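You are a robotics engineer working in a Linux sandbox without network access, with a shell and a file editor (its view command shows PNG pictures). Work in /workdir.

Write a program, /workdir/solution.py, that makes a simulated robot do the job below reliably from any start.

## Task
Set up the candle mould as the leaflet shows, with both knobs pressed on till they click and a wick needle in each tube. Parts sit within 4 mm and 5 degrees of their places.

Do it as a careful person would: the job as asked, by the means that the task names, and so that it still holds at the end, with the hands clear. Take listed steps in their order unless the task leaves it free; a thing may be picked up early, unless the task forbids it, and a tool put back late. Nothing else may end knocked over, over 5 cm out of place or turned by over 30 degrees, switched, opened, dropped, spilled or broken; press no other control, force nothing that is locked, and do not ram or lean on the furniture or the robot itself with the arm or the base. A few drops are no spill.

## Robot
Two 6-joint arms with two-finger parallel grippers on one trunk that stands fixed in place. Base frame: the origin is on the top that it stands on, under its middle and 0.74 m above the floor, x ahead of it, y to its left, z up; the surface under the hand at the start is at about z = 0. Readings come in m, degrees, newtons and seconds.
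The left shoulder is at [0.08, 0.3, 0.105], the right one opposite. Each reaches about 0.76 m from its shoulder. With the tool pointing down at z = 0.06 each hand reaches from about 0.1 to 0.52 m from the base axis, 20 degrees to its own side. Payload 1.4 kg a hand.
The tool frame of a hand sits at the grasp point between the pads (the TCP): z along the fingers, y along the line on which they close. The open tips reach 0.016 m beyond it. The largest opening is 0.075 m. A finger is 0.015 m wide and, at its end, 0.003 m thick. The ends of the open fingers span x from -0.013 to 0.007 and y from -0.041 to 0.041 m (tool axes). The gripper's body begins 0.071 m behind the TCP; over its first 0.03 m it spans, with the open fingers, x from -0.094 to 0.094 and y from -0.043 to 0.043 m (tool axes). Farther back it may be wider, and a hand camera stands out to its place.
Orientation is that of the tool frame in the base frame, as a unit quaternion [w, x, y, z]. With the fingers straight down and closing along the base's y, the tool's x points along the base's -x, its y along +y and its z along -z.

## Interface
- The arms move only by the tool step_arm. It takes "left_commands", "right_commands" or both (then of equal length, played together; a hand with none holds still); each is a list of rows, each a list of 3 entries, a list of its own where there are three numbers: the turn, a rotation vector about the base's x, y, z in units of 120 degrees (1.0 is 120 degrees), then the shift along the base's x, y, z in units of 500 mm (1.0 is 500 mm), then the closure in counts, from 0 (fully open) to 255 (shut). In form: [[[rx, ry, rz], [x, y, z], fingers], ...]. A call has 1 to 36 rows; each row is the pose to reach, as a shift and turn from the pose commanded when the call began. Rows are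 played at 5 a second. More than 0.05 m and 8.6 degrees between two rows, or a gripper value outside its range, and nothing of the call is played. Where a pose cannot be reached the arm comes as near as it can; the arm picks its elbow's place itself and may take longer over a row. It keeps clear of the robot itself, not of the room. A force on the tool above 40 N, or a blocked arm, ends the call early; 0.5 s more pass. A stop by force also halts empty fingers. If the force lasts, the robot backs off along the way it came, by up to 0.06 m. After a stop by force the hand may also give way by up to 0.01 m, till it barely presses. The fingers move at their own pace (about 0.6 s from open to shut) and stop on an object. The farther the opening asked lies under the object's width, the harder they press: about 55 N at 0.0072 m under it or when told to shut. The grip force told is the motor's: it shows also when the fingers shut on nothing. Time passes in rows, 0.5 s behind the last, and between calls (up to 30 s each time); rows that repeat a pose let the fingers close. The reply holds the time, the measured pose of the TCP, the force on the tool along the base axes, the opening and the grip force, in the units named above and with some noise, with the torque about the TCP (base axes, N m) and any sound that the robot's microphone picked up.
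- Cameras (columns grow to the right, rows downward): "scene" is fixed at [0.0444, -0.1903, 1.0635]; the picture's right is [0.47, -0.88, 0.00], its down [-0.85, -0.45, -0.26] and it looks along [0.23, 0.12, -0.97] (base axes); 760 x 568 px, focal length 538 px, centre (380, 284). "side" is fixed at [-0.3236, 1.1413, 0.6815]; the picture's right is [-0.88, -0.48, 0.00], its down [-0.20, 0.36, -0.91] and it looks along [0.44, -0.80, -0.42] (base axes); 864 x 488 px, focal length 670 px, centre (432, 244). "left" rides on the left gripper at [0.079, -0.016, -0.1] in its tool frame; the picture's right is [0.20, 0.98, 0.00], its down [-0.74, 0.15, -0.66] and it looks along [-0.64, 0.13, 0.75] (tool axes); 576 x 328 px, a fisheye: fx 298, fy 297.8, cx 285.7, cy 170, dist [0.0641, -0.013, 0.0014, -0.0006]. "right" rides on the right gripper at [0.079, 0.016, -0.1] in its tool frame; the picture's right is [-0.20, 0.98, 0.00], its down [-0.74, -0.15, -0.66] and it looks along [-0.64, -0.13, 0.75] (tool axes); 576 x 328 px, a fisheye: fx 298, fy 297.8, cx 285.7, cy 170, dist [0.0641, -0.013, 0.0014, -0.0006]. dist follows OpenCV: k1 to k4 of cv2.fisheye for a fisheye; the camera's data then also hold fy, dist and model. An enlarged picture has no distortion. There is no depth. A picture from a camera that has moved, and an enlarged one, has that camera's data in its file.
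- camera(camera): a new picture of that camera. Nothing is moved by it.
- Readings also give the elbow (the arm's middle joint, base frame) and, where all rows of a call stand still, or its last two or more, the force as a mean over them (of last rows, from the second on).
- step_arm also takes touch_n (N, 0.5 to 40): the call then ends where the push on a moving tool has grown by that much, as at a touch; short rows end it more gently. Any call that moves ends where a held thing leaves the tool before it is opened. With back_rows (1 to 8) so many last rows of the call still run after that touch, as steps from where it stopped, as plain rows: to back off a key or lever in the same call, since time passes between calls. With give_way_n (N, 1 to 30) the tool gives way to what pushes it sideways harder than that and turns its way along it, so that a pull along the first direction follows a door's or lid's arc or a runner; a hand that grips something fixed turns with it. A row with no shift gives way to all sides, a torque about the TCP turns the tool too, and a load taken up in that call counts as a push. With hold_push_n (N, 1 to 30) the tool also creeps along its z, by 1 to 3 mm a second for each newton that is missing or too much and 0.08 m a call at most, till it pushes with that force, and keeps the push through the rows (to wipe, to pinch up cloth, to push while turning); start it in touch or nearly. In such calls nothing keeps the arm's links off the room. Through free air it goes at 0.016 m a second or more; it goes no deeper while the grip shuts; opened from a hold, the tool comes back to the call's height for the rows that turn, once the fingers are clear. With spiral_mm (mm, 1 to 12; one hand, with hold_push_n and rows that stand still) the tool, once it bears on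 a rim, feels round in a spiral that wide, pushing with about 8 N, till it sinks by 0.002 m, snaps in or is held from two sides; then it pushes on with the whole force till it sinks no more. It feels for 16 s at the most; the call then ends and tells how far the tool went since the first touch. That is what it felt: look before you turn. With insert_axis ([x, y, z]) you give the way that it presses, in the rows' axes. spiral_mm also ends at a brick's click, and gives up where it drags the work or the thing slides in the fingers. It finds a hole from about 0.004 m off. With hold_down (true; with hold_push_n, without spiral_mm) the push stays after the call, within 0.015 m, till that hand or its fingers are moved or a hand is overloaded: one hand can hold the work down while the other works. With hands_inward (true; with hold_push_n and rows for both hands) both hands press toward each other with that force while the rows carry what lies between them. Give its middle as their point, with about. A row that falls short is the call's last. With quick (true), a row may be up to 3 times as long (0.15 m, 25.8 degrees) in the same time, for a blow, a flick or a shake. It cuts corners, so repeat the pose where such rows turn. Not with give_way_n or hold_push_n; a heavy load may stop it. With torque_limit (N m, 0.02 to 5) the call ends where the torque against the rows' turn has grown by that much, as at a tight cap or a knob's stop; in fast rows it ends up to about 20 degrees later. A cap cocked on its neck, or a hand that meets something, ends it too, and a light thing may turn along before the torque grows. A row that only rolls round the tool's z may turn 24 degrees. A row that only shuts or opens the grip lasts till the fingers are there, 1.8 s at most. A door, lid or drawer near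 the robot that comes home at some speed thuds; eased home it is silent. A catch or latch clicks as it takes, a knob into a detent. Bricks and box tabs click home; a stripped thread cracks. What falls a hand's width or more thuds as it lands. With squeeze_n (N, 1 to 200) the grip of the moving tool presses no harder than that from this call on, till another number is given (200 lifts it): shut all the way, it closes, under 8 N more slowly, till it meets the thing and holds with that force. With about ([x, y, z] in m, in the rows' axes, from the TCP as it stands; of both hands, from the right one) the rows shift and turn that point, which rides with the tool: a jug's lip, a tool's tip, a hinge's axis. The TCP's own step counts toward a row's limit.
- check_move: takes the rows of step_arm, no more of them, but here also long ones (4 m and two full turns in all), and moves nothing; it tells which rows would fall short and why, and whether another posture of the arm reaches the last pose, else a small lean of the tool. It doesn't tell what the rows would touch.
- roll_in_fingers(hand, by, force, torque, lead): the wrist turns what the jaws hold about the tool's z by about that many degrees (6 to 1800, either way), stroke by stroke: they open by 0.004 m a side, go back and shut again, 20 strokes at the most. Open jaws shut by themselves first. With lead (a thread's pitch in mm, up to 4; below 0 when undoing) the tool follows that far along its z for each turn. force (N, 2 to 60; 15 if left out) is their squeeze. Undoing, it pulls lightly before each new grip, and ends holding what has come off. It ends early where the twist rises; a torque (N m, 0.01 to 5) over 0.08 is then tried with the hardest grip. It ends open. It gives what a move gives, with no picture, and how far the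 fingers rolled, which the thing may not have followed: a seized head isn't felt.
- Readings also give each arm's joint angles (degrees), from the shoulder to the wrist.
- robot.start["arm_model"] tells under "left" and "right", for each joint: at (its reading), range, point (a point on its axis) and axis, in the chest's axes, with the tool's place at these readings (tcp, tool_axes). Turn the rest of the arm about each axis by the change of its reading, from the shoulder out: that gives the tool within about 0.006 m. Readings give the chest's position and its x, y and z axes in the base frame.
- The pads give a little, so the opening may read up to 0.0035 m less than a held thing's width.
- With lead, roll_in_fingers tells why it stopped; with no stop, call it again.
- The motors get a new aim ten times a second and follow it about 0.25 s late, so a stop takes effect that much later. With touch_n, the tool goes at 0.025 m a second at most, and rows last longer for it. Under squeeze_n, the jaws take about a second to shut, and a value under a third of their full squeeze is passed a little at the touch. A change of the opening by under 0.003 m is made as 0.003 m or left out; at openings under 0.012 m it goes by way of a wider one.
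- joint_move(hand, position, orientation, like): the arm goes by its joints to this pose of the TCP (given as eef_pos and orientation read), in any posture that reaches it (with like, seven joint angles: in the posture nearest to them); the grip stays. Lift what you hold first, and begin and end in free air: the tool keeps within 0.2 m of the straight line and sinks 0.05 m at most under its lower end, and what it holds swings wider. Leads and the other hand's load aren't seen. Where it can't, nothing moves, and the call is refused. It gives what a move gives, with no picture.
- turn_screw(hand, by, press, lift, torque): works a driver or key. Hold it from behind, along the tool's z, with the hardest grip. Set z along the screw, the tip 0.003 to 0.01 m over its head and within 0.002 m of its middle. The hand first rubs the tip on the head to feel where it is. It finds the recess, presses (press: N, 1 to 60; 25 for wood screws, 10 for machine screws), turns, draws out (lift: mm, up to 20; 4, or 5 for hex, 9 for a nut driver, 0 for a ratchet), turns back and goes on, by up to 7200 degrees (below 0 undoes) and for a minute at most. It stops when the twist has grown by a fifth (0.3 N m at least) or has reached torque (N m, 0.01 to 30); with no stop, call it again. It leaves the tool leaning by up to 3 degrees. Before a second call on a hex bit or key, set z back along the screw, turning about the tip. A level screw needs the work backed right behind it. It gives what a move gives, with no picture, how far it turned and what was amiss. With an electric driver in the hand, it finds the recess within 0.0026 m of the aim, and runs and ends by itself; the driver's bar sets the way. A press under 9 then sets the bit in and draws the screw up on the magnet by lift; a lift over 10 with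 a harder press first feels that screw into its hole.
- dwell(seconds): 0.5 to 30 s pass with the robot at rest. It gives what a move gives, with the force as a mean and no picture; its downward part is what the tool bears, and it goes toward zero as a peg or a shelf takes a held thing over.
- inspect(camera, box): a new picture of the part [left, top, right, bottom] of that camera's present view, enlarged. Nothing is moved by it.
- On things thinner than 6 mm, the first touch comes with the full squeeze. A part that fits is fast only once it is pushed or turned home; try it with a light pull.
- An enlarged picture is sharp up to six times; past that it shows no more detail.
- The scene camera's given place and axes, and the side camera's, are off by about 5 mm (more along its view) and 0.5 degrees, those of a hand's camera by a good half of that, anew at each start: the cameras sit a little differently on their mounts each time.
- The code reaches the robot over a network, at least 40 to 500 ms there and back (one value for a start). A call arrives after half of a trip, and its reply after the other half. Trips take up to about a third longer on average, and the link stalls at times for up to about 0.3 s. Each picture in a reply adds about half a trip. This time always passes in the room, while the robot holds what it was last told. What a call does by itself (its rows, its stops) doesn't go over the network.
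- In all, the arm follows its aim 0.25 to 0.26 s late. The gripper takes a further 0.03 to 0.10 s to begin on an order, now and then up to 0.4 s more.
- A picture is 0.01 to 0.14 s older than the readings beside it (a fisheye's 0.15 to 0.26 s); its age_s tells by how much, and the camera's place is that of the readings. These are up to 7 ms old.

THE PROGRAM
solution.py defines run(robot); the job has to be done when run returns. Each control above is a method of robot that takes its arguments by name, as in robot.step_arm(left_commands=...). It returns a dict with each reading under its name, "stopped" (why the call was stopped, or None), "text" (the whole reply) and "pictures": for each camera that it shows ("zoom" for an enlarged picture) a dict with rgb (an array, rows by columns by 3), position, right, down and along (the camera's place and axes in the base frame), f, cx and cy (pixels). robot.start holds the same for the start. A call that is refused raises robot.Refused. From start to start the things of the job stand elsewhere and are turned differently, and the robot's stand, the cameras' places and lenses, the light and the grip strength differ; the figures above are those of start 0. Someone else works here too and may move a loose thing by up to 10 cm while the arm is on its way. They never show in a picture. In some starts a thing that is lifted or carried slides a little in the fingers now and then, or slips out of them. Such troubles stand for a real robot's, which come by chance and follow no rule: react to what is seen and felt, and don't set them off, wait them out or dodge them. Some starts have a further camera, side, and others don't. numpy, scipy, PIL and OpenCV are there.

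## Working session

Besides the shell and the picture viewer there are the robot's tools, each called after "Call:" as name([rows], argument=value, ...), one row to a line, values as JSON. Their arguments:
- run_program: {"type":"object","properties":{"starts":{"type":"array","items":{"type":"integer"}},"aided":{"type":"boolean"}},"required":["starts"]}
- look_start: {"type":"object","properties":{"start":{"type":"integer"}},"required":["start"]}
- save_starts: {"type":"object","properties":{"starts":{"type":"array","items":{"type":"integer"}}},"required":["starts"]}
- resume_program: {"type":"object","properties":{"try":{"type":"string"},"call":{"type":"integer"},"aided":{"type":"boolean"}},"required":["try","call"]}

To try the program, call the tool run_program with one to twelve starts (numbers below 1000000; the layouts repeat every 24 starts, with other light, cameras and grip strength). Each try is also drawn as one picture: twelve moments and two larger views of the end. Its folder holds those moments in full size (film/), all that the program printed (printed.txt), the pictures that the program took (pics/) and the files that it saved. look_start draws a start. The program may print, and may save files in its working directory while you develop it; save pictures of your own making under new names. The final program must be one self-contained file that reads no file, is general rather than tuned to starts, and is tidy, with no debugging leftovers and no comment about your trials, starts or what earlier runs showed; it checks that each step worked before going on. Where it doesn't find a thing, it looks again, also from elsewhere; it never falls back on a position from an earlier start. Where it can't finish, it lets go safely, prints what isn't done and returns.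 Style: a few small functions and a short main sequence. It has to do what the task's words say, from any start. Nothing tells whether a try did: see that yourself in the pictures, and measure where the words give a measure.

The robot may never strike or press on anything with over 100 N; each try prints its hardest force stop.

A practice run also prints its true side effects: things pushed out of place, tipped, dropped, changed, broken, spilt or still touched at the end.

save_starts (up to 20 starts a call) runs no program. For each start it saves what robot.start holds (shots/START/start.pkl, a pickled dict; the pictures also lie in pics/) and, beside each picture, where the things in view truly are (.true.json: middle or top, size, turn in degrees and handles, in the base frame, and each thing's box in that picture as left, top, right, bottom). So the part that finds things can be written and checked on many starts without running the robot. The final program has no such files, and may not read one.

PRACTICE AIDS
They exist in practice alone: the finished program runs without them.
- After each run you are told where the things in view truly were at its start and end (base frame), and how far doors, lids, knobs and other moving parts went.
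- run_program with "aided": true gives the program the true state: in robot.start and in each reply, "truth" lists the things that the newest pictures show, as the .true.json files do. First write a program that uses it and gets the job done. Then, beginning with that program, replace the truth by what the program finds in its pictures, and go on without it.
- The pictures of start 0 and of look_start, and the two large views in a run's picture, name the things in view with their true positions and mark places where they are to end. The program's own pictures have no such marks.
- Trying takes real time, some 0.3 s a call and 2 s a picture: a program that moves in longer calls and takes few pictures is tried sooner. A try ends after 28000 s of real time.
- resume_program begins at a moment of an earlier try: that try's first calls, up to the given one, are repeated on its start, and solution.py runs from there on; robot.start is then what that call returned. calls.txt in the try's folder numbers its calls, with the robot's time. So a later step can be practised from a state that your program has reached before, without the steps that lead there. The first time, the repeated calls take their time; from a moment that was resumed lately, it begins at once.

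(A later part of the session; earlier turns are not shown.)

```bash
cd /workdir && ls && wc -l src/*.py && cat mk.sh
```

```text
ba.py
ba2.py
cache
calib.pkl
calib2.pkl
cam3.pkl
core0.py
dev.py
ed.py
exp1.py
exp2.py
exp3.py
exp4.py
exp5.py
exp6.py
exp7.py
exp8.py
fr.py
hooks.py
kin0.py
km.py
km2.py
km3.py
lg.sh
mk.sh
mont.py
pics
rp.py
runs
shots
solution.py
src
src_v0
src_v1
src_v2
start0
sv.py
t.py
t2.py
t8.py
t8b.py
tp.py
track.pkl
truth.py
ts.py
tv.py
vw.py
  284 src/a_geometry.py
  188 src/b_vision.py
  149 src/c_kinematics.py
  204 src/d_search.py
  147 src/e_arm.py
  202 src/f_world.py
  116 src/g_plan.py
  102 src/h_travel.py
  294 src/i_job.py
 1686 total
#!/bin/bash
cd /workdir; cat src/[a-z]_*.py > solution.py; [ "$1" = final ] || cat hooks.py >> solution.py; python -c "import ast;ast.parse(open('solution.py').read())" && wc -l solution.py
```

```bash
cd /workdir && cat src/a_geometry.py src/b_vision.py
```

```text
"""Sets up the candle mould: rack plate, two knobs, four tubes, four wick needles.

Lengths are in mm and poses are 4 x 4 matrices in the base frame. Each thing is a list of boxes and
cones; these shapes are fitted to the edges in the pictures and are the obstacles for the planner.
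"""
from contextlib import suppress

import cv2
import numpy as np
from scipy.linalg import block_diag
from scipy.spatial.transform import Rotation

X, Y, Z = np.eye(3)


# ---------------------------------------------------------------- poses

def pose(place=(0, 0, 0), axes=np.eye(3)):
    place, axes = np.asarray(place, float), np.asarray(axes, float)
    result = np.zeros(np.broadcast_shapes(place.shape[:-1], axes.shape[:-2]) + (4, 4))
    result[..., :3, :3], result[..., :3, 3], result[..., 3, 3] = axes, place, 1
    return result


def shift(x=0, y=0, z=0):
    return pose(np.stack(np.broadcast_arrays(x, y, z), -1))


def turn(axis, degrees):
    angle = np.radians(degrees)
    i, j = (axis + 1) % 3, (axis + 2) % 3
    result = np.tile(np.eye(4), np.shape(angle) + (1, 1))
    result[..., i, i] = result[..., j, j] = np.cos(angle)
    result[..., j, i], result[..., i, j] = np.sin(angle), -np.sin(angle)
    return result


def inverse(frame):
    axes = np.swapaxes(frame[..., :3, :3], -1, -2)
    return pose(-(axes @ frame[..., :3, 3:])[..., 0], axes)


def apply(frame, points):
    return np.asarray(points, float) @ np.swapaxes(frame[..., :3, :3], -1, -2) + (
        frame[..., :3, 3] if np.ndim(points) == 1 else frame[..., None, :3, 3])


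def length(vectors):
    return np.linalg.norm(vectors, axis=-1)


def unit(vectors):
    return vectors / (length(vectors)[..., None] + 1e-12)


def twisted(frame, twist, pivot):
    """The frame, turned about the pivot by twist[3:] (radians) and shifted by twist[:3]."""
    spin = Rotation.from_rotvec(twist[..., 3:]).as_matrix()
    return pose(pivot + twist[..., :3] - spin @ pivot, spin) @ frame


def twist_between(start, end):
    spin = Rotation.from_matrix((end @ inverse(start))[..., :3, :3]).as_rotvec()
    return np.concatenate([(end - start)[..., :3, 3], spin], -1)


def along(direction, place):
    """A pose whose z is the direction, with its y level."""
    z = unit(np.asarray(direction, float))
    y = unit(np.cross(Z, z)) if abs(z[2]) < 0.99999 else Y
    return pose(place, np.c_[np.cross(y, z), y, z])


# ---------------------------------------------------------------- shapes

TABLE, WOOD, PALE, GREEN, BLACK, HOLE, BORE, RED, BLUE, WHITE, CORK, STEEL, UNKNOWN = range(13)
# each colour against the table's, in log units: brightness, red over green, green over blue, and their spreads
TONES = np.array([[0, 0, 0, 0.2, 0.022, 0.025], [0.08, 0.19, 0.2, 0.27, 0.04, 0.06],
                  [0.47, 0.06, 0.15, 0.2, 0.05, 0.055], [-0.36, -0.15, -0.06, 0.2, 0.03, 0.03],
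                  [-0.6, -0.06, -0.09, 0.17, 0.025, 0.03], [-1.2, -0.09, -0.08, 0.3, 0.07, 0.07],
                  [-0.56, -0.01, -0.04, 0.3, 0.07, 0.07], [-0.22, 0.62, -0.04, 0.25, 0.2, 0.05],
                  [-0.14, -0.29, -0.49, 0.22, 0.07, 0.08], [0.7, -0.07, -0.06, 0.28, 0.045, 0.055],
                  [0.2, 0.15, 0.18, 0.28, 0.07, 0.07], [0.1, -0.07, -0.07, 0.4, 0.03, 0.035],
                  [-0.5, -0.1, -0.15, 0.3, 0.05, 0.05]], np.float32)
TONE_MIX = np.array([[1 / 3, 1, 0], [1 / 3, -1, 1], [1 / 3, 0, -1]], np.float32)

# a finger in the tool's axes, as (z, least x, most x, thickness)
FINGER = [(-72, -96, 10, 29), (-58, -92, 9, 29), (-40, -50, 8, 16.5), (-16, -30, 6.7, 8.6), (16, -5.6, 5.4, 2.9)]


def loft(sections, colour, round_=False):
    """Solids that join the given level sections: (z, middle x, middle y, half width in x, half width in y)."""
    return [np.r_[low, high, round_, colour] for low, high in zip(sections, sections[1:]) if high[0] > low[0]]


def box(x, y, z0, z1, half_x, half_y, colour):
    return loft([(z, x, y, half_x, half_y) for z in (z0, z1)], colour)


def lathe(profile, colour, x=0, y=0):
    """Cones round an upright axis, through the given (height, radius) pairs."""
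    return loft([(z, x, y, radius, radius) for z, radius in profile], colour, True)


def discs(places, z, radius, colour):
    return [row for x, y in places for row in lathe([(z - 0.2, radius), (z + 0.2, radius)], colour, x, y)]


def tube_shape(radius):
    return (lathe([(0, 3), (28.5, radius), (118, radius)], STEEL)
            + discs([(0, 0)], 118, radius - 2.5, HOLE))


def needle_shape(radius, colour):
    return (lathe([(0, 1), (5, 2), (75.5, 2)], WHITE)
            + lathe([(75.5, radius - 6.7), (78.2, radius - 4.2), (85, radius - 4.2)], CORK)
            + lathe([(85, radius), (89, radius), (89, 7.4), (105, 7.4), (108, 6)], colour))


def holder_shape(x, y):
    return box(x, y, 0, 8, 58, 72, GREEN) + box(x, y, 8, 50, 58, 58, GREEN)


def finger_shape(gap, colour, sections=FINGER):
    return [row for side in (-1, 1) for row in loft(
        [(z, (back + front) / 2, side * (gap + thick) / 2, (front - back) / 2, thick / 2)
         for z, back, front, thick in sections], colour)]


PEG_Y, THICK_Y, SLIM_Y = 108, 24, 69
POST_TOP, PEG_TOP, PLATE_TOP, TUBE_FOOT, NEST_FLOOR = 75, 100, 87, 10, 8
THICK_NESTS, SLIM_NESTS = [(43, 228), (43, 292)], [(-21, 228), (-21, 292)]
NEEDLE_NESTS = [(x, y) for x in (18, 82) for y in (-292, -228)]
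SHAPES = {
    'base': box(0, 0, 0, 8, 40, 145, WOOD) + box(0, 0, 8, 20, 30, 125, WOOD)
    + discs([(0, y) for y in (-SLIM_Y, -THICK_Y, THICK_Y, SLIM_Y)], 20, 7, HOLE)
    + [row for y in (-PEG_Y, PEG_Y) for row in box(0, y, 20, POST_TOP, 21.5, 10.5, WOOD)
       + lathe([(POST_TOP, 4), (PEG_TOP - 3, 4), (PEG_TOP, 2.7)], PALE, 0, y)],
    'tube holder': holder_shape(11, 260) + discs(THICK_NESTS, 50, 17, HOLE) + discs(SLIM_NESTS, 50, 13.5, HOLE),
    'needle holder': holder_shape(50, -260) + discs(NEEDLE_NESTS, 50, 3.3, HOLE),
    'plate rest': box(-102, -47, 0, 11.5, 32, 6, GREEN) + box(-102, 47, 0, 11.5, 32, 6, GREEN)
    + box(-102, 0, 0, 3, 8, 41, GREEN),
    'leaflet': loft([(0, -95, 0, 1.5, 210), (265, 54, 0, 1.5, 210)], WHITE)
    + loft([(0, 2, 0, 94, 170), (240, 45, 0, 1, 170)], UNKNOWN),
    'plate': box(0, 0, 0, 12, 24, 125, PALE) + discs([(0, -PEG_Y), (0, PEG_Y)], 12, 4.4, BORE)
    + discs([(0, -THICK_Y), (0, THICK_Y)], 12, 16.1, BORE) + discs([(0, -SLIM_Y), (0, SLIM_Y)], 12, 12.6, BORE),
    'knob': lathe([(0, 8.7), (15.5, 8.7), (15.5, 12.9), (25.5, 12.9), (30, 8.5)], BLACK),
    'thick tube': tube_shape(15.5),
    'slim tube': tube_shape(12),
    'red needle': needle_shape(16.5, RED),
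    'blue needle': needle_shape(13, BLUE),
}
FIXTURES = ['base', 'tube holder', 'needle holder', 'plate rest']
SHAPES['fixtures'] = [row for name in FIXTURES for row in SHAPES[name]]
CORNERS = np.array([[-1, -1], [1, -1], [1, 1], [-1, 1]])


class Thing:
    """A shape at a pose."""

    def __init__(self, name, frame, shape=None):
        self.name, self.frame = name, frame
        self.shape = np.array(SHAPES[name] if shape is None else shape, float)
        self.low, self.high = self.shape[:, :5], self.shape[:, 5:10]
        self.round, self.colour = self.shape[:, 10] > 0, self.shape[:, 11].astype(int)
        self.slope = (self.high - self.low) / (self.high - self.low)[:, :1]
        ends = np.vstack([self.low, self.high])
        self.least = np.r_[(ends[:, 1:3] - ends[:, 3:]).min(0), ends[:, 0].min()]
        self.most = np.r_[(ends[:, 1:3] + ends[:, 3:]).max(0), ends[:, 0].max()]
        self.spacing = np.clip(length(self.most - self.least) / 80, 1.2, 4)

    def at(self, frame):
        return Thing(self.name, frame, self.shape)

    @property
    def middle(self):
        return apply(self.frame, (self.least + self.most) / 2)

    @property
    def axis(self):
        return self.frame[:3, 2]

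    def distance(self, points, beyond=1e3):
        """Signed distance of the points from the surface; only a lower bound where it is over beyond."""
        local = apply(inverse(self.frame), points)
        result = np.maximum(self.least - local, local - self.most).max(-1)
        near, solid = result < beyond, self.high[:, 0] - self.low[:, 0] > 0.5
        low, high, slope, round_ = self.low[solid], self.high[solid], self.slope[solid], self.round[solid]
        x, y, z = local[near].T[..., None]
        rise = np.clip(z, low[:, 0], high[:, 0]) - low[:, 0]
        mid_x, mid_y, half_x, half_y = (low[:, k] + slope[:, k] * rise for k in range(1, 5))
        dx, dy = abs(x - mid_x), abs(y - mid_y)
        gaps = ((np.where(round_, np.hypot(dx, dy), dx) - half_x) / np.hypot(1, abs(slope[:, 1]) + abs(slope[:, 3])),
                np.where(round_, -1e3, dy - half_y), np.maximum(low[:, 0] - z, z - high[:, 0]))
        outside = np.sqrt(sum(np.maximum(gap, 0) ** 2 for gap in gaps))
        result[near] = (outside + np.minimum(np.maximum(np.maximum(*gaps[:2]), gaps[2]), 0)).min(-1)
        return result

    def hit(self, eye, rays):
        """For each ray: the distance to the thing, the colour there and the upward part of the normal."""
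        start, way = apply(inverse(self.frame), eye), rays @ self.frame[:3, :3] + 1e-9
        level = self.low + self.slope * (start[2] - self.low[:, :1])
        offset, ones = start[:2] - level[:, 1:3], np.ones((len(level), 1))
        normals = np.array([sign * ones * Z for sign in (-1, 1)] + [
            sign * np.eye(3)[k] - (sign * self.slope[:, 1 + k] + self.slope[:, 3 + k])[:, None] * Z
            for k in (0, 1) for sign in (-1, 1)])
        room = np.array([start[2] - self.low[:, 0], self.high[:, 0] - start[2]]
                        + [level[:, 3 + k] - sign * offset[:, k] for k in (0, 1) for sign in (-1, 1)])
        rate = way @ normals.transpose(0, 2, 1)
        cuts = room[:, None] / rate
        growth, radius = way[:, 2:] * self.slope[:, 3], level[:, 3]
        qa = (way[:, :2] ** 2).sum(1)[:, None] - growth ** 2 + 1e-12
        qb = way[:, :2] @ offset.T - radius * growth
        root = qb * qb - qa * ((offset ** 2).sum(1) - radius ** 2)
        enter, leave = ((-qb + sign * np.sqrt(np.maximum(root, 0))) / qa for sign in (-1, 1))
        enter = np.where(~self.round | ((qa < 0) & (growth < 0)), -1e9, np.where(root < 0, 1e9, enter))
        leave = np.where(~self.round | ((qa < 0) & (growth > 0)), 1e9, leave)
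        entries = np.r_[np.where(rate < 0, cuts, -1e9), enter[None]]
        near, face = entries.max(0), entries.argmax(0)
        near[(near > np.minimum(np.where(rate > 0, cuts, 1e9).min(0), leave)) | (near < 0)] = 1e6
        rows, first = np.arange(len(rays)), near.argmin(1)
        near, face = near[rows, first], face[rows, first]
        outward = np.c_[unit(offset[first] + way[:, :2] * near[:, None]), -self.slope[first, 3]]
        normal = unit(np.where(face[:, None] == 6, outward, normals[face % 6, first]))
        return near, self.colour[first], normal @ self.frame[2, :3]

    def outline(self, eye, spacing):
        """Points on the thing's edges and silhouettes as seen from the eye, and their tangents."""
        eye, lines, rings = apply(inverse(self.frame), eye), [], set()
        for low, high, slope, round_ in zip(self.low, self.high, self.slope, self.round):
            sides = CORNERS
            if round_:
                rings |= {tuple(high), tuple(low if high[0] - low[0] > 0.5 else high)}
                away = eye[:2] - low[1:3]
                ratio = (low[3] + slope[3] * (eye[2] - low[0])) / (length(away) + 1e-9)
                if abs(ratio) >= 1 or high[0] - low[0] < 2:
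                    continue
                angle = np.arctan2(away[1], away[0]) + np.array([-1, 1]) * np.arccos(ratio)
                sides = np.c_[np.cos(angle), np.sin(angle)]
            foot, top = (np.c_[end[1:3] + sides * end[3:], np.full(len(sides), end[0])] for end in (low, high))
            lines += zip(foot, top)
            if not round_:
                lines += [*zip(foot, np.roll(foot, 1, 0)), *zip(top, np.roll(top, 1, 0))]
        points, tangents = [], []
        for start, end in lines:
            count = max(int(length(end - start) / spacing), 1)
            points.append(start + np.outer((np.arange(count) + 0.5) / count, end - start))
            tangents.append(np.tile(unit(end - start), (count, 1)))
        for z, x, y, radius, _ in sorted(rings):
            angle = np.linspace(0, 2 * np.pi, int(8 * radius / spacing) + 6, endpoint=False)
            points.append(np.c_[x + radius * np.cos(angle), y + radius * np.sin(angle), z + 0 * angle])
            tangents.append(np.c_[-np.sin(angle), np.cos(angle), 0 * angle])
        return apply(self.frame, np.vstack(points)), np.vstack(tangents) @ self.frame[:3, :3].T

    def balls(self):
        """Middles and radii of balls that roughly fill the shape, in its own axes."""
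        balls = []
        for low, high in zip(self.low, self.high):
            if high[0] - low[0] > 0.5:
                radius = min(low[3] + high[3], low[4] + high[4], max(high[0] - low[0], 6)) / 2
                count = int(np.ceil((high[0] - low[0]) / max(1.5 * radius, 5)))
                for z, x, y, half_x, half_y in low + np.outer((np.arange(count) + 0.5) / count, high - low):
                    size = min(half_x, half_y, radius * 1.3)
                    across = [np.linspace(size - half, half - size, int(np.ceil((half - size) / max(size, 3))) + 1)
                              for half in (half_x, half_y)]
                    spots = np.array([(dx, dy) for dx in across[0] for dy in across[1]])
                    if high[3] == high[4]:
                        spots *= np.minimum((half_x - size) / (length(spots) + 1e-9), 1)[:, None]
                    balls += [(x + dx, y + dy, z, size) for dx, dy in spots]
        return np.array(balls)


def cast(things, eye, rays):
    """Distance, colour, shade and index of the first thing on each ray; the table's index is -1."""
    near = np.where(rays[:, 2] < -1e-5, -eye[2] / np.minimum(rays[:, 2], -1e-5), 1e5)
    colour, upward, which = np.full(len(rays), TABLE), np.ones(len(rays)), np.full(len(rays), -1)
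    for index, thing in enumerate(things):
        rows = np.flatnonzero(length(np.cross(rays, thing.middle - eye)) < length(thing.most - thing.least) / 2)
        if len(rows):
            distance, own, normal = thing.hit(eye, rays[rows])
            first = distance < np.minimum(near[rows], 1e5)
            rows = rows[first]
            near[rows], colour[rows], upward[rows], which[rows] = distance[first], own[first], normal[first], index
    return near, colour, 0.27 * (upward - 1), which


# ---------------------------------------------------------------- fitting shapes to pictures

class View:
    """An undistorted picture and the pose of its camera."""

    def __init__(self, picture):
        self.rgb, self.f = picture['rgb'], picture['f']
        self.centre = np.array([picture['cx'], picture['cy']]) - 0.5
        self.size = np.array(self.rgb.shape[1::-1])
        axes = np.array([picture[name] for name in ('right', 'down', 'along')]).T
        self.frame = pose(1000 * np.asarray(picture['position']), Rotation.from_matrix(axes).as_matrix())
        self.tone = np.log(self.rgb.astype(np.float32) + 25)
        self.cache = {}

    @property
    def eye(self):
        return self.frame[:3, 3]

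    def project(self, points):
        local = apply(inverse(self.frame), points)
        return self.centre + self.f * local[..., :2] / np.maximum(local[..., 2:], 1)

    def rays(self, pixels):
        return unit(np.c_[(pixels - self.centre) / self.f, np.ones(len(pixels))]) @ self.frame[:3, :3].T

    def shows(self, pixels, border=4):
        return ((pixels > border) & (pixels < self.size - 1 - border)).all(-1)

    def slopes(self, blur):
        """The picture's gradients along its columns and rows, as the height of the step that they stand for."""
        if blur not in self.cache:
            soft = cv2.GaussianBlur(self.tone, (0, 0), blur)
            self.cache[blur] = [cv2.Sobel(soft, -1, *order, scale=np.hypot(blur, 1) * 2.5 / 8)
                                for order in ((1, 0), (0, 1))]
        return self.cache[blur]


def sample(image, pixels):
    return cv2.remap(image, pixels.astype(np.float32), None, cv2.INTER_LINEAR)


class Edges:
    """The edges of some things that a view should show, each with the change of colour across it.

    That change is unsure on shiny steel and against the leaflet or the room; there any change counts.
    """

    def __init__(self, view, things, others, spacing):
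        outlines = [thing.outline(view.eye, spacing) for thing in things]
        points, tangents = (np.vstack(part) for part in zip(*outlines))
        pixels = view.project(points)
        inside = view.shows(pixels) & ((points - view.eye) @ view.frame[:3, 2] > 25)
        points, tangents, pixels = points[inside], tangents[inside], pixels[inside]
        normals = unit(view.project(points + 0.1 * tangents) - pixels) @ [[0, 1], [-1, 0]]
        depth = length(points - view.eye)
        step = normals * np.maximum(1.2, 0.45 * view.f / depth)[:, None]
        rays = view.rays(np.vstack([pixels - step, pixels + step]))
        near, colour, shade, which = (part.reshape(2, -1) for part in cast(things + others, view.eye, rays))
        contrast = np.diff(TONES[colour, :3] @ np.linalg.inv(TONE_MIX) + shade[..., None], axis=0)[0]
        own = (which >= 0) & (which < len(things))
        beyond = length(view.eye + rays.reshape(2, -1, 3) * near[..., None] - 300 * X) > 600
        unsure = ((colour == STEEL) | (~own & ((colour == WHITE) | beyond))).any(0) & (colour != HOLE).all(0)
        clear = np.where(unsure, (colour[0] != colour[1]) | (abs(near[0] - near[1]) > 15), length(contrast) > 0.15)
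        keep = clear & (near.min(0) > depth - np.where(own.all(0), 5, 7)) & own.any(0) & (colour != UNKNOWN).all(0)
        self.view, self.points, self.normals = view, points[keep], normals[keep].astype(np.float32)
        self.contrast, self.unsure = unit(contrast[keep]).astype(np.float32), unsure[keep]
        self.weight = np.where(unsure, 1, np.clip(length(contrast) / 0.6, 0.3, 1))[keep]

    def strength(self, pixels, blur):
        """How well the picture shows each edge at these pixels (trials by edges)."""
        across = sum(sample(slope, pixels) * self.normals[:, axis, None]
                     for axis, slope in enumerate(self.view.slopes(blur)))
        return np.where(self.unsure, length(across), (across * self.contrast).sum(-1))

    def motion(self, twists, pivot):
        """How each of the twists moves the edges in the picture."""
        moves = twists[:, None, :3] + np.cross(twists[:, None, 3:], self.points - pivot)
        return (self.view.project(self.points + moves * 0.01) - self.view.project(self.points)) / 0.01


def rough_search(edges, freedom, pivot, trials):
    """The mix of the freedom's twists that lays the edges best on the picture, by annealed sampling."""
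    random = np.random.default_rng(0)
    pixels, motion = edges.view.project(edges.points), edges.motion(freedom, pivot)
    sway = np.sqrt((motion ** 2).sum(-1).mean(-1))
    tries = random.normal(size=(trials, len(freedom))) * 1.2
    tries[0] = 0
    for blur in [size for size in (8, 5, 3, 2) if size < length(sway) / 2] + [1.2, 1.2]:
        moved = pixels + np.tensordot(tries, motion, 1)
        strength = edges.strength(moved, blur)
        score = strength / (abs(strength) + 0.25) @ edges.weight / edges.weight.sum() - 0.004 * (tries ** 2).sum(1)
        best = tries[np.argsort(-score)[:24]]
        spread = np.minimum(blur / (sway + 1e-9), 1) * random.choice([0.25, 0.6], (600, 1))
        tries = np.vstack([best, best[np.arange(600) ** 2 * 24 // 600 ** 2] + random.normal(size=spread.shape) * spread])
    return best[0]


def nearest_edges(edges, pixels, reach):
    """For each edge, the offset along its normal of the best step in the picture, and that step's height."""
    offsets = np.arange(-reach - 1, reach + 1.1, 0.5)
    strength = edges.strength(pixels + offsets[:, None, None] * edges.normals, 0.9)
    before, middle, after = strength[:-2], strength[1:-1], strength[2:]
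    peaks = np.where((middle > before) & (middle >= after), np.maximum(middle, 0), 0)
    nearness = np.exp(-0.5 * (offsets[1:-1, None] / reach) ** 2)
    best = (peaks / (peaks + 0.3) * nearness).argmax(0), np.arange(len(pixels))
    bend = np.minimum(before[best] - 2 * middle[best] + after[best], -1e-6)
    return offsets[1:-1][best[0]] + np.clip(0.25 * (before[best] - after[best]) / bend, -0.3, 0.3), peaks[best]


class Fit:
    """Moves some things together, by a mix of the freedom's twists, till their edges lie on the view's.

    motion is the move found, quality the share of edges that the picture bears out, seen the length of edge
    in view, and information the inverse covariance of the mix as the picture alone gives it.
    """

    def __init__(self, view, things, others, freedom, pivot, spacing=3, trials=2000):
        self.mix, self.information = np.zeros(len(freedom)), np.zeros((len(freedom),) * 2)
        self.motion, self.quality, self.seen = np.eye(4), 0, 0
        for stage, reaches in enumerate(([], [5, 3], [3, 2, 2, 1.5])):
            placed = [thing.at(self.motion @ thing.frame) for thing in things]
            self.edges = edges = Edges(view, placed, others, spacing * (1.6 if stage == 0 else 1))
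            if len(edges.points) < 8:
                return
            if stage == 0 and trials:
                self.mix = rough_search(edges, freedom, pivot, trials)
            start, pixels = self.mix, view.project(edges.points)
            motion = edges.motion(freedom, apply(self.motion, pivot))
            jacobian = (motion * edges.normals).sum(-1).T
            for reach in reaches:
                offset, height = nearest_edges(edges, pixels + np.tensordot(self.mix - start, motion, 1), reach)
                weight = edges.weight * height / (height + 0.15) / (1 + (2.5 * offset / reach) ** 2) ** 2
                self.information = jacobian.T * weight @ jacobian
                self.mix = self.mix + np.linalg.solve(self.information + np.eye(len(freedom)),
                                                      jacobian.T * weight @ offset - self.mix)
            self.motion = twisted(np.eye(4), self.mix @ freedom, pivot)
        self.found = (abs(offset) < 1.3) & (height > 0.1)
        self.quality, self.seen = np.average(self.found, weights=edges.weight), edges.weight.sum() * spacing


def freedom(place, degrees, axes=np.eye(3)):
    """Twists as large as the expected errors of a pose: shifts along the axes and turns about them."""
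    sizes = np.r_[np.broadcast_to(place, 3), np.radians(np.broadcast_to(degrees, 3))]
    return (np.kron(np.eye(2), axes.T) * sizes[:, None])[sizes > 0]


class Belief:
    """All that is known only roughly, as one Gaussian. Each unknown is scaled to a first spread of one."""

    def __init__(self):
        self.mean, self.spread = np.zeros(0), np.zeros((0, 0))

    def block(self, size):
        """Adds so many unknowns and tells where they stand."""
        self.mean, self.spread = np.r_[self.mean, np.zeros(size)], block_diag(self.spread, np.eye(size))
        return slice(len(self.mean) - size, len(self.mean))

    def forget(self, block, keep=0):
        scale = np.ones(len(self.mean))
        scale[block] = keep
        self.mean, self.spread = self.mean * scale, self.spread * np.outer(scale, scale) + np.diag(1 - scale ** 2)

    def observe(self, view, cameras, places, shape, others, needed=0.5, slack=freedom(0.15, 0.05), trials=2000):
        """Learns from the edges of a shape in a view, and tells how well they fit (0 if not as well as needed).

        cameras and places give the poses of the camera and of the shape for any values of the unknowns,
        and others gives the things round about.
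        """
        prior = self.mean
        for count in (trials, 0):
            states = self.mean + 1e-3 * np.eye(len(prior) + 1, len(prior), -1)
            eyes, frames = np.broadcast_arrays(cameras(states), places(states), states[:, :1, None])[:2]
            view.frame, thing = eyes[0], Thing('sought', frames[0], shape)
            pivot = shift(*thing.middle)
            effect = 1e3 * twist_between(pivot, (eyes[0] @ inverse(eyes) @ frames @ inverse(frames[0]) @ pivot)[1:])
            room = np.linalg.cholesky(effect.T @ self.spread @ effect + slack.T @ slack).T
            fit = Fit(view, [thing], others(), room, thing.middle, thing.spacing, count)
            if fit.quality < needed * (0.7 if count else 1):
                self.mean, view.frame = prior, cameras(prior)
                return 0
            effect, trust = effect @ np.linalg.inv(room), fit.information / 5
            gain = self.spread @ effect @ np.linalg.inv(trust + np.eye(6))
            self.mean = prior + gain @ ((trust + np.eye(6) / 5) @ fit.mix - trust @ ((prior - self.mean) @ effect))
        spread = self.spread - gain @ trust @ effect.T @ self.spread
        self.spread, view.frame = (spread + spread.T) / 2, cameras(self.mean)
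        return fit.quality
```

```bash
cd /workdir && cat src/c_kinematics.py src/d_search.py
```

```text
# ---------------------------------------------------------------- the arms' build

SIDES = {'left': -1, 'right': 1}
JOINT_RANGE = np.array([[-148, -88, 2, -88, 2, -118], [173, 118, 175, 88, 178, 118]])
JOINT_AXES, JOINT_ZERO = (2, 1, 1, 1, 2, 0), np.array([0, 0, 90, 0, 90, 0])
LINKS = np.array([[20, 0, 0], [0, 0, 264], [245, 0, 60], [74, 0, 0], [0, 0, 0], [166.3, 0, -44]])
CARRY, PARK = np.array([0, -5, 80, 72, 90, 0]), np.array([-88, -5, 85, 60, 90, 0])


def shoulder(side):
    return np.array([60, -300 * side, 105])


def joint_signs(side):
    return np.array([side, 1, 1, 1, -side, side])


def links(side, joints, foot=np.eye(4)):
    """The poses of the six links, each at its joint, and last the pose of the tool."""
    angles = (joints - JOINT_ZERO) * joint_signs(side)
    frame, frames = foot @ pose(shoulder(side)), []
    for k, axis in enumerate(JOINT_AXES):
        frames.append(frame @ turn(axis, angles[..., k]))
        frame = frames[-1] @ pose(LINKS[k])
    return frames + [frame @ turn(1, 90)]


def joints_for(side, tool):
    """The joint angles that give the tool's pose, and how far they keep from a stretched or folded arm."""
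    last = tool @ turn(1, -90)
    wrist = apply(last, -LINKS[5]) - shoulder(side)
    yaw = np.degrees(np.arctan2(wrist[..., 1], wrist[..., 0]))
    axes = turn(2, -yaw) @ last
    pitch = (np.arctan2(-axes[..., 2, 0], axes[..., 0, 0]) + 2) % (2 * np.pi) - 2
    sway, roll = np.arcsin(np.clip(axes[..., 1, 0], -1, 1)), np.arctan2(-axes[..., 1, 2], axes[..., 1, 1])
    out = length(wrist[..., :2]) - LINKS[0, 0] - LINKS[3, 0] * np.cos(pitch)
    up = wrist[..., 2] + LINKS[3, 0] * np.sin(pitch)
    upper, fore = length(LINKS[1:3])
    bend = np.arccos(np.clip((out ** 2 + up ** 2 - upper ** 2 - fore ** 2) / (2 * upper * fore), -1, 1))
    lean = np.arctan2(out, up) - np.arctan2(fore * np.sin(bend), upper + fore * np.cos(bend))
    elbow = bend - np.arctan2(LINKS[2, 0], LINKS[2, 2])
    joints = np.degrees(np.stack([np.radians(yaw), lean, elbow, pitch - lean - elbow, sway, roll], -1))
    joints = joints * joint_signs(side) + JOINT_ZERO
    return joints, np.minimum(length(wrist[..., :2]) / 4, np.degrees(bend)) - 20


def joint_margin(joints):
    return (np.minimum(joints - JOINT_RANGE[0], JOINT_RANGE[1] - joints) - [0, 0, 0, 0, 12, 0]).min(-1)


def camera_place(side):
    return np.array([79, 16 * side, -100])


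def hand_shape(side):
    """The gripper behind the fingers, with its camera, in the tool's axes."""
    return (box(-32, 0, -96, -72, 52, 50, UNKNOWN) + box(-80, 0, -122, -96, 15, 17, UNKNOWN)
            + lathe([(-166, 31), (-96, 31)], UNKNOWN, -44, 0))


def hand_balls(side, gap):
    camera = [(x, 16 * side * (x + 15) / 100, -126 + (x + 15) / 8, 7) for x in range(-5, 70, 12)]
    body = [(x, y, -84, 15) for x in (-68, -42, -16, 8) for y in (-37, -12, 12, 37)]
    wrist = [(-44, 0, z, 32) for z in (-110, -135)] + [(-80, 0, -108, 19), (88, 16 * side, -113, 21)]
    return np.vstack([Thing('fingers', np.eye(4), finger_shape(gap, UNKNOWN)).balls(), camera, body, wrist])


LINK_BALLS = [(1, np.array([(0, 0, z, 46) for z in (130, 195, 264)])),
              (2, np.array([(x, 0, 60, 42) for x in (20, 75, 130, 185, 245)])),
              (3, np.array([(20, 0, 10, 42), (74, 0, 25, 38), (74, 0, -15, 34), (30, 0, 45, 30)]))]


def stand_things():
    """The robot's fixed parts: the camera pole and the feet of the arms."""
    pole = lathe([(0, 52), (100, 52)], UNKNOWN) + loft([(100, 0, 0, 28, 28), (640, -108, 0, 30, 30)], UNKNOWN)
    feet = [row for y in (-300, 300) for row in box(60, y, 0, 6, 38, 102, UNKNOWN)
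            + lathe([(6, 52), (135, 52)], UNKNOWN, 62, y)]
    return [Thing('pole', np.eye(4), pole), Thing('feet', np.eye(4), feet)]


# the room round the arms' feet into which the robot does not let a hand go
KEEP_OUT = Thing('feet', np.eye(4), [row for y in (-300, 300) for row in box(60, y, 0, 40, 53, 117, UNKNOWN)
                                     + lathe([(0, 62), (145, 62)], UNKNOWN, 62, y)])


def arm_things(side, frames, gap):
    """An arm as things that hide what is behind them and are in the way."""
    upright = turn(1, 90)
    return [Thing('arm', frames[1], box(0, 0, -35, 300, 42, 50, UNKNOWN)),
            Thing('arm', frames[2], box(125, 0, 0, 95, 155, 44, UNKNOWN)),
            Thing('arm', frames[3] @ upright, box(-12, 0, -35, 110, 55, 42, UNKNOWN)),
            Thing('arm', frames[6], hand_shape(side) + finger_shape(gap, UNKNOWN)
                  + box(45, 12 * side, -135, -95, 62, 20, UNKNOWN))]


def clearance(things, frames, balls, beyond=30, table=0):
    """For each frame, the least distance of its balls from the things and from a table of that height."""
    points = apply(frames, balls[:, :3])
    least = (points[..., 2] - balls[:, 3]).min(-1) - table
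    for thing in things:
        least = np.minimum(least, (thing.distance(points, beyond + balls[:, 3].max()) - balls[:, 3]).min(-1))
    return least


def arm_clearance(frames, things, balls, beyond=30, table=0):
    """For each posture, the least distance of the arm and the tool's balls from the things and the upper arm."""
    own = apply(inverse(frames[1]) @ frames[6], balls[:, :3])
    least = (length(own - np.clip(own[..., 2:], 0, LINKS[1, 2]) * Z) - balls[:, 3] - 40).min(-1)
    for link, spots in LINK_BALLS:
        least = np.minimum(least, clearance(things, frames[link], spots, beyond, table))
    return np.minimum(least, clearance(things + [KEEP_OUT], frames[6], balls, beyond, table))


def steps_between(side, start, end, most=30):
    """Postures from one to the other, such that the tool goes at most so many mm and 7 degrees a step."""
    tool = links(side, np.linspace(start, end, 13))[6]
    spin = Rotation.from_matrix(tool[1:, :3, :3] @ tool[:-1, :3, :3].transpose(0, 2, 1)).magnitude()
    pace = max(length(np.diff(tool[:, :3, 3], axis=0)).max() / most, np.degrees(spin.max()) / 7)
    return np.linspace(start, end, int(12 * pace) + 2)[1:]


def route(arm, start, goal, things, balls, room=25):
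    """Postures that lead from start to goal and keep clear of the things, or None."""
    random, side = np.random.default_rng(0), arm.side
    ends = arm_clearance(arm.links(np.array([start, goal])), things, balls)
    known = {}

    def free(one, other):
        key = (*one, *other)
        if key not in known:
            path = steps_between(side, one, other, 20)
            tool = links(side, np.vstack([path, start, goal]))[6][:, :3, 3]
            needed = np.minimum(room, (ends - 2 + 0.15 * length(tool[:-2, None] - tool[-2:])).min(1))
            known[key] = (arm_clearance(arm.links(path), things, balls) >= needed).all()
        return known[key]

    def raised(joints):
        share = random.uniform(0, 1, (40, 1)) * [0, 1, 1, 1, 0, 0]
        tries = joints + share * (CARRY - joints) + random.normal(size=(40, 6)) * [8, 12, 14, 12, 6, 6]
        return [joints] + list(tries[(joint_margin(tries) > 3) & (tries[:, 2] > 40)])

    options = [[start, one, other, goal] for one in raised(start) for other in raised(goal)]
    for corners in sorted(options, key=lambda way: length(np.diff(way, axis=0) * [1, 1, 1, 0.6, 0.5, 0.3]).sum()):
        legs = [(one, other) for one, other in zip(corners, corners[1:]) if (one != other).any()]
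        if all(free(*leg) for leg in legs[:1] + legs[:0:-1]):
            return np.vstack([start] + [steps_between(side, *leg) for leg in legs])
    return None


# ---------------------------------------------------------------- finding things in a picture

LYING, UPRIGHT, UPENDED = turn(1, 90), np.eye(4), turn(1, 180)
# for each kind of thing: the colour that it is sought by, and the ways in which it can rest
LOOKS = {'fixtures': (WOOD, [UPRIGHT]), 'leaflet': (WHITE, [UPRIGHT]), 'plate': (PALE, [UPRIGHT]),
         'knob': (BLACK, [UPRIGHT, LYING, UPENDED]),
         'thick tube': (STEEL, [LYING, UPRIGHT, UPENDED]), 'slim tube': (STEEL, [LYING, UPRIGHT, UPENDED]),
         'red needle': (RED, [turn(1, 80)]), 'blue needle': (BLUE, [turn(1, 82)])}
PASSES_FOR = [(STEEL, WHITE, 1), (STEEL, BLACK, 0.5), (PALE, WOOD, 0.8), (PALE, CORK, 1), (WOOD, CORK, 1),
              (BORE, BLACK, 1), (BORE, HOLE, 1), (BORE, GREEN, 0.7), (HOLE, BLACK, 0.8)]
YAWS = {'leaflet': range(-42, 43, 6), 'plate': range(0, 180, 6)}
SKY = np.array([300, 0, 1e5])


def on_table(name, stance):
    """The thing in that stance on the bare table, with its middle over the origin."""
    thing = Thing(name, stance)
    return thing.at(shift(*-thing.middle[:2], -thing.outline(SKY, 3)[0][:, 2].min()) @ stance)


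def rested(thing, pivot, eye, supports):
    """The thing, tilted about the pivot and moved along the line of sight till it lies lowest on the supports."""
    offsets = np.arange(-160, 161, 2)
    grid = np.stack(np.meshgrid(offsets, offsets, [0], indexing='ij'), -1).reshape(-1, 3) + pivot * [1, 1, 0]
    sky = pivot * [1, 1, 0] + 2e4 * Z
    rays = unit(grid - sky)
    heights = (sky[2] + cast(supports, sky, rays)[0] * rays[:, 2]).reshape(len(offsets), -1)
    heights = cv2.erode(heights.astype(np.float32), np.ones((3, 3)))
    skin = thing.outline(sky, 5)[0] - pivot
    level = along(thing.frame[:3, 1] if thing.name == 'plate' else thing.axis, pivot)[:3, 1]
    tilts = np.arange(-24, 25, 1.5) if 'needle' not in thing.name else np.arange(-30, 70, 1.5)
    turns = [pitch * level + roll * np.cross(level, Z) for pitch in tilts
             for roll in (tilts if thing.name == 'plate' else [0])]
    spins = pose((0, 0, 0), Rotation.from_rotvec(turns, degrees=True).as_matrix())
    points, sight, lift = apply(spins, skin), (pivot - eye) / (pivot - eye)[2], np.zeros(len(spins))
    for _ in range(2):
        cells = np.clip((points[..., :2] + lift[:, None, None] * sight[:2] + 161) // 2, 0, 160).astype(int)
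        lift = (heights[cells[..., 0], cells[..., 1]] - points[..., 2] - pivot[2]).max(1)
    best = np.argmin(lift + apply(spins, thing.middle - pivot)[:, 2])
    return thing.at(pose(pivot + lift[best] * sight) @ spins[best] @ pose(-pivot) @ thing.frame)


def local_table(tones, bare, blur):
    """The table's own tone at each pixel, with its sheen and part of its shadows."""
    overall = np.median(tones[bare if bare.sum() > 200 else bare | True], 0)
    table, bare = overall + 0 * tones, bare & (tones[..., 0] < overall[0] + 0.4)
    for _ in range(3):
        weight = (bare * np.exp(-0.5 * (((tones - table) / (2 * TONES[TABLE, 3:])) ** 2).sum(-1)))[..., None]
        sums = cv2.GaussianBlur(np.concatenate([(tones - overall) * weight, weight], -1), (0, 0), blur)
        table = overall + sums[..., :3] / (sums[..., 3:] + 0.03)
    return (table - (table - overall) * [0.5, 0, 0]).astype(np.float32)


class Search:
    """Looks for things in a view, in which the known things are already accounted for."""

    def __init__(self, view, known):
        self.view, self.known = view, list(known)
        self.pixels = np.stack(np.meshgrid(*(np.arange(0.5, size - 1, 2) for size in view.size)), -1)
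        self.coarse = self.pixels[::2, ::2] + 1
        rays = view.rays(self.coarse.reshape(-1, 2))
        near, colour, _, _ = cast(self.known, view.eye, rays)
        bare = ((colour == TABLE) & self.on_bench(view.eye + rays * near[:, None])).reshape(self.coarse.shape[:2])
        tones = sample(cv2.GaussianBlur(view.tone, (0, 0), 0.9), self.pixels) @ TONE_MIX
        table = local_table(tones[::2, ::2], bare, 8 * view.f / np.median(near))
        tones -= cv2.resize(table, tones.shape[1::-1])
        odds = np.stack([(1 + (((tones - tone[:3]) / tone[3:]) ** 2).sum(-1) / 8) ** -5.5 / tone[3:].prod()
                         for tone in TONES[:UNKNOWN]], -1)
        self.likeness = odds / odds.max(-1, keepdims=True)
        for colour, other, share in PASSES_FOR:
            self.likeness[..., colour] = np.maximum(self.likeness[..., colour], share * self.likeness[..., other])
        self.unexplained = self.likeness.copy()
        self.account(self.known)

    def on_bench(self, points):
        """Which points lie in front of the robot and, once the base is known, round about it."""
        middle = next((thing.middle for thing in self.known if thing.name == 'base'), None)
        return (points[:, 0] > -20) & (length(points) < 850 if middle is None else length(points - middle) < 590)

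    def account(self, things):
        """Takes away the colours that these things explain or hide. Nothing on the robot is red."""
        _, colour, _, which = cast(things, self.view.eye, self.view.rays(self.coarse.reshape(-1, 2)))
        colour[np.isin(which, [k for k, thing in enumerate(things) if thing.name == 'leaflet'])] = -1
        for kind in set(colour) - {TABLE}:
            mask = cv2.dilate((colour == kind).astype(np.float32).reshape(self.coarse.shape[:2]), np.ones((3, 3)))
            share = 1 if kind < 0 else np.arange(UNKNOWN) != RED if kind == UNKNOWN else self.likeness[..., [kind]]
            self.unexplained *= 1 - cv2.resize(mask, self.likeness.shape[1::-1])[..., None] * share

    def add(self, thing):
        self.known.append(thing)
        self.account([thing])

    def pattern(self, thing):
        """Points on the thing and just beside it, with their colours and their weights for or against it."""
        corners = self.view.project(thing.outline(self.view.eye, 20)[0])
        low, high = corners.min(0), corners.max(0)
        step = np.sqrt((high - low).prod()) / 18
        pixels = np.stack(np.meshgrid(*(np.arange(a - 2 * step, b + 2 * step, step) for a, b in zip(low, high))), -1)
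        rays = self.view.rays(pixels.reshape(-1, 2))
        near, colour, _ = thing.hit(self.view.eye, rays)
        spread = cv2.erode(near.reshape(pixels.shape[:2]), np.ones((5, 5))).ravel()
        on, beside = (near < 1e5) & (colour != UNKNOWN), (near > 1e5) & (spread < 1e5)
        points = self.view.eye + rays * np.where(on, near, spread)[:, None]
        weights = on / max(on.sum(), 1) - 0.7 * beside / max(beside.sum(), 1)
        return points[on | beside], np.where(on, colour, LOOKS[thing.name][0])[on | beside], weights[on | beside]

    def match(self, points, colours, likeness):
        """How well the picture at the points (..., points, 3) passes for these colours."""
        pixels = self.view.project(points)
        column, row = np.moveaxis(np.clip(pixels // 2, 0, self.view.size // 2 - 1).astype(int), -1, 0)
        return likeness[row, column, colours] * self.view.shows(pixels, 0)

    def seeds(self, model):
        """The middle of the model's coloured spot, and places on the table where the picture shows such a spot."""
        view, colour = self.view, LOOKS[model.name][0]
        spot = Thing(model.name, model.frame, model.shape[model.colour == colour])
        girth = np.median(spot.most - spot.least)
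        width = girth * view.f / view.eye[2] / 2
        soft, wide = (cv2.blur(self.unexplained[..., colour], (int(size) | 1,) * 2)
                      for size in (width / 2, 4 * width))
        _, blobs, boxes, _ = cv2.connectedComponentsWithStats((soft > 0.2).astype(np.uint8))
        small = length(boxes[:, 2:4]) < width * max(2.5 * length(spot.most - spot.least) / girth, 10)
        rays = view.rays(self.pixels[(soft - wide > 0.22) & small[blobs]])
        places = view.eye + rays * ((spot.middle[2] - view.eye[2]) / np.minimum(rays[:, 2], -1e-3))[:, None]
        return spot.middle, np.random.default_rng(0).permutation(places[self.on_bench(places)])[:900, :2]

    def guesses(self, name, stance, count):
        """The likeliest poses of such a thing in that stance on the table, each with its coloured spot."""
        random, model = np.random.default_rng(0), on_table(name, stance)
        spot, seeds = self.seeds(model)
        if not len(seeds):
            return []
        model, options = model.at(shift(*-spot[:2]) @ model.frame), []

        def scores(frames, like):
            points, colours, weights = self.pattern(model.at(like @ model.frame))
            return self.match(apply(frames @ inverse(like), points), colours, self.unexplained) @ weights

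        for yaw in [0] if model.round.all() and abs(stance[2, 2]) == 1 else YAWS.get(name, range(0, 360, 12)):
            marks = scores(shift(*seeds.T) @ turn(2, yaw), shift(*np.median(seeds, 0)) @ turn(2, yaw))
            options += [(marks[k], *seeds[k], yaw) for k in np.argsort(-marks)[:200]]
        options, found = np.array(sorted(options, reverse=True))[:, 1:], []
        size = max(length((model.most - model.least)[:2]), 60)
        while len(options) and len(found) < count:
            place = options[0]
            options = options[(length(options[:, :2] - place[:2]) > min(size / 3, 30))
                              | (abs((options[:, 2] - place[2] + 180) % 360 - 180) > 40)]
            for spread in (1, 0.6, 0.3):
                tries = place + random.normal(size=(200, 3)) * [size / 20, size / 20, 5] * spread
                marks = scores(shift(*tries.T[:2]) @ turn(2, tries[:, 2]), shift(*place[:2]) @ turn(2, place[2]))
                place = tries[np.argsort(-marks)[:6]].mean(0)
            if marks.max() < 0.15:
                break
            found.append((model.at(shift(*place[:2]) @ turn(2, place[2]) @ model.frame), np.r_[place[:2], spot[2]]))
        return found

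    def others(self, thing):
        return [other for other in self.known if other is not thing]

    def in_sight(self, thing, others):
        """The points of the thing's pattern that nothing hides, their colours, and their share of the whole."""
        points, colours, weights = self.pattern(thing)
        away = points - self.view.eye
        shown = (weights > 0) & self.view.shows(self.view.project(points))
        shown &= cast(others, self.view.eye, unit(away))[0] > length(away) - 3
        return points[shown], colours[shown], weights[shown].sum()

    def check(self, thing, room, trials=600):
        """The thing fitted within the freedom room, and how surely the view shows it there (0 to 1)."""
        others = self.others(thing)
        fit = Fit(self.view, [thing], others, room, thing.middle, 1.4 * thing.spacing, trials)
        thing = thing.at(fit.motion @ thing.frame)
        points, colours, share = self.in_sight(thing, others)
        if len(points) < 5:
            return thing, 0
        colouring = self.match(points, colours, self.likeness).mean()
        return thing, fit.quality * min(1, 0.2 + 1.3 * colouring) * min(1, 0.4 + 1.5 * share)

    def lacks(self, thing):
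        """Whether one of the known things should be in plain sight and is not."""
        return self.in_sight(thing, self.others(thing))[2] > 0.5 and self.check(thing, freedom(2, 2))[1] < 0.25

    def find(self, name, supports, misses=()):
        """The best fit of one more such thing on the table, and how sure it is; less so where one was missed."""
        results = [(None, 0)]
        for rank, stance in enumerate(LOOKS[name][1]):
            for thing, spot in self.guesses(name, stance, 3 if rank or name in ('fixtures', 'leaflet') else 10):
                if name in ('fixtures', 'leaflet'):
                    thing = self.check(thing, freedom([12, 12, 0], [0, 0, 3]), 3000)[0]
                    results.append(self.check(thing, freedom([3, 3, 5 if name == 'fixtures' else 0], [0, 0, 0.7])))
                    continue
                for room in (freedom([3, 3, 0], [0, 0, 6]), freedom([1.5, 1.5, 0.3], [1, 1, 2])):
                    spot = apply(inverse(thing.frame), spot)
                    if abs(thing.axis[2]) < 0.999 or name == 'plate':
                        thing = rested(thing, apply(thing.frame, spot), self.view.eye, supports)
                    thing, sure = self.check(thing, room)
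                    spot = apply(thing.frame, spot)
                solids = [other for other in self.known if other.name != 'arm']
                sunk = -clearance(solids, thing.frame, thing.balls(), table=-1e3)
                missed = sum(miss.name == name and length(miss.middle - thing.middle) < 15 for miss in misses)
                results.append((thing, sure - 0.05 * rank - 0.1 * missed - np.clip(0.05 * (sunk - 5), 0, 0.5)))
        return max(results, key=lambda result: result[1])
```

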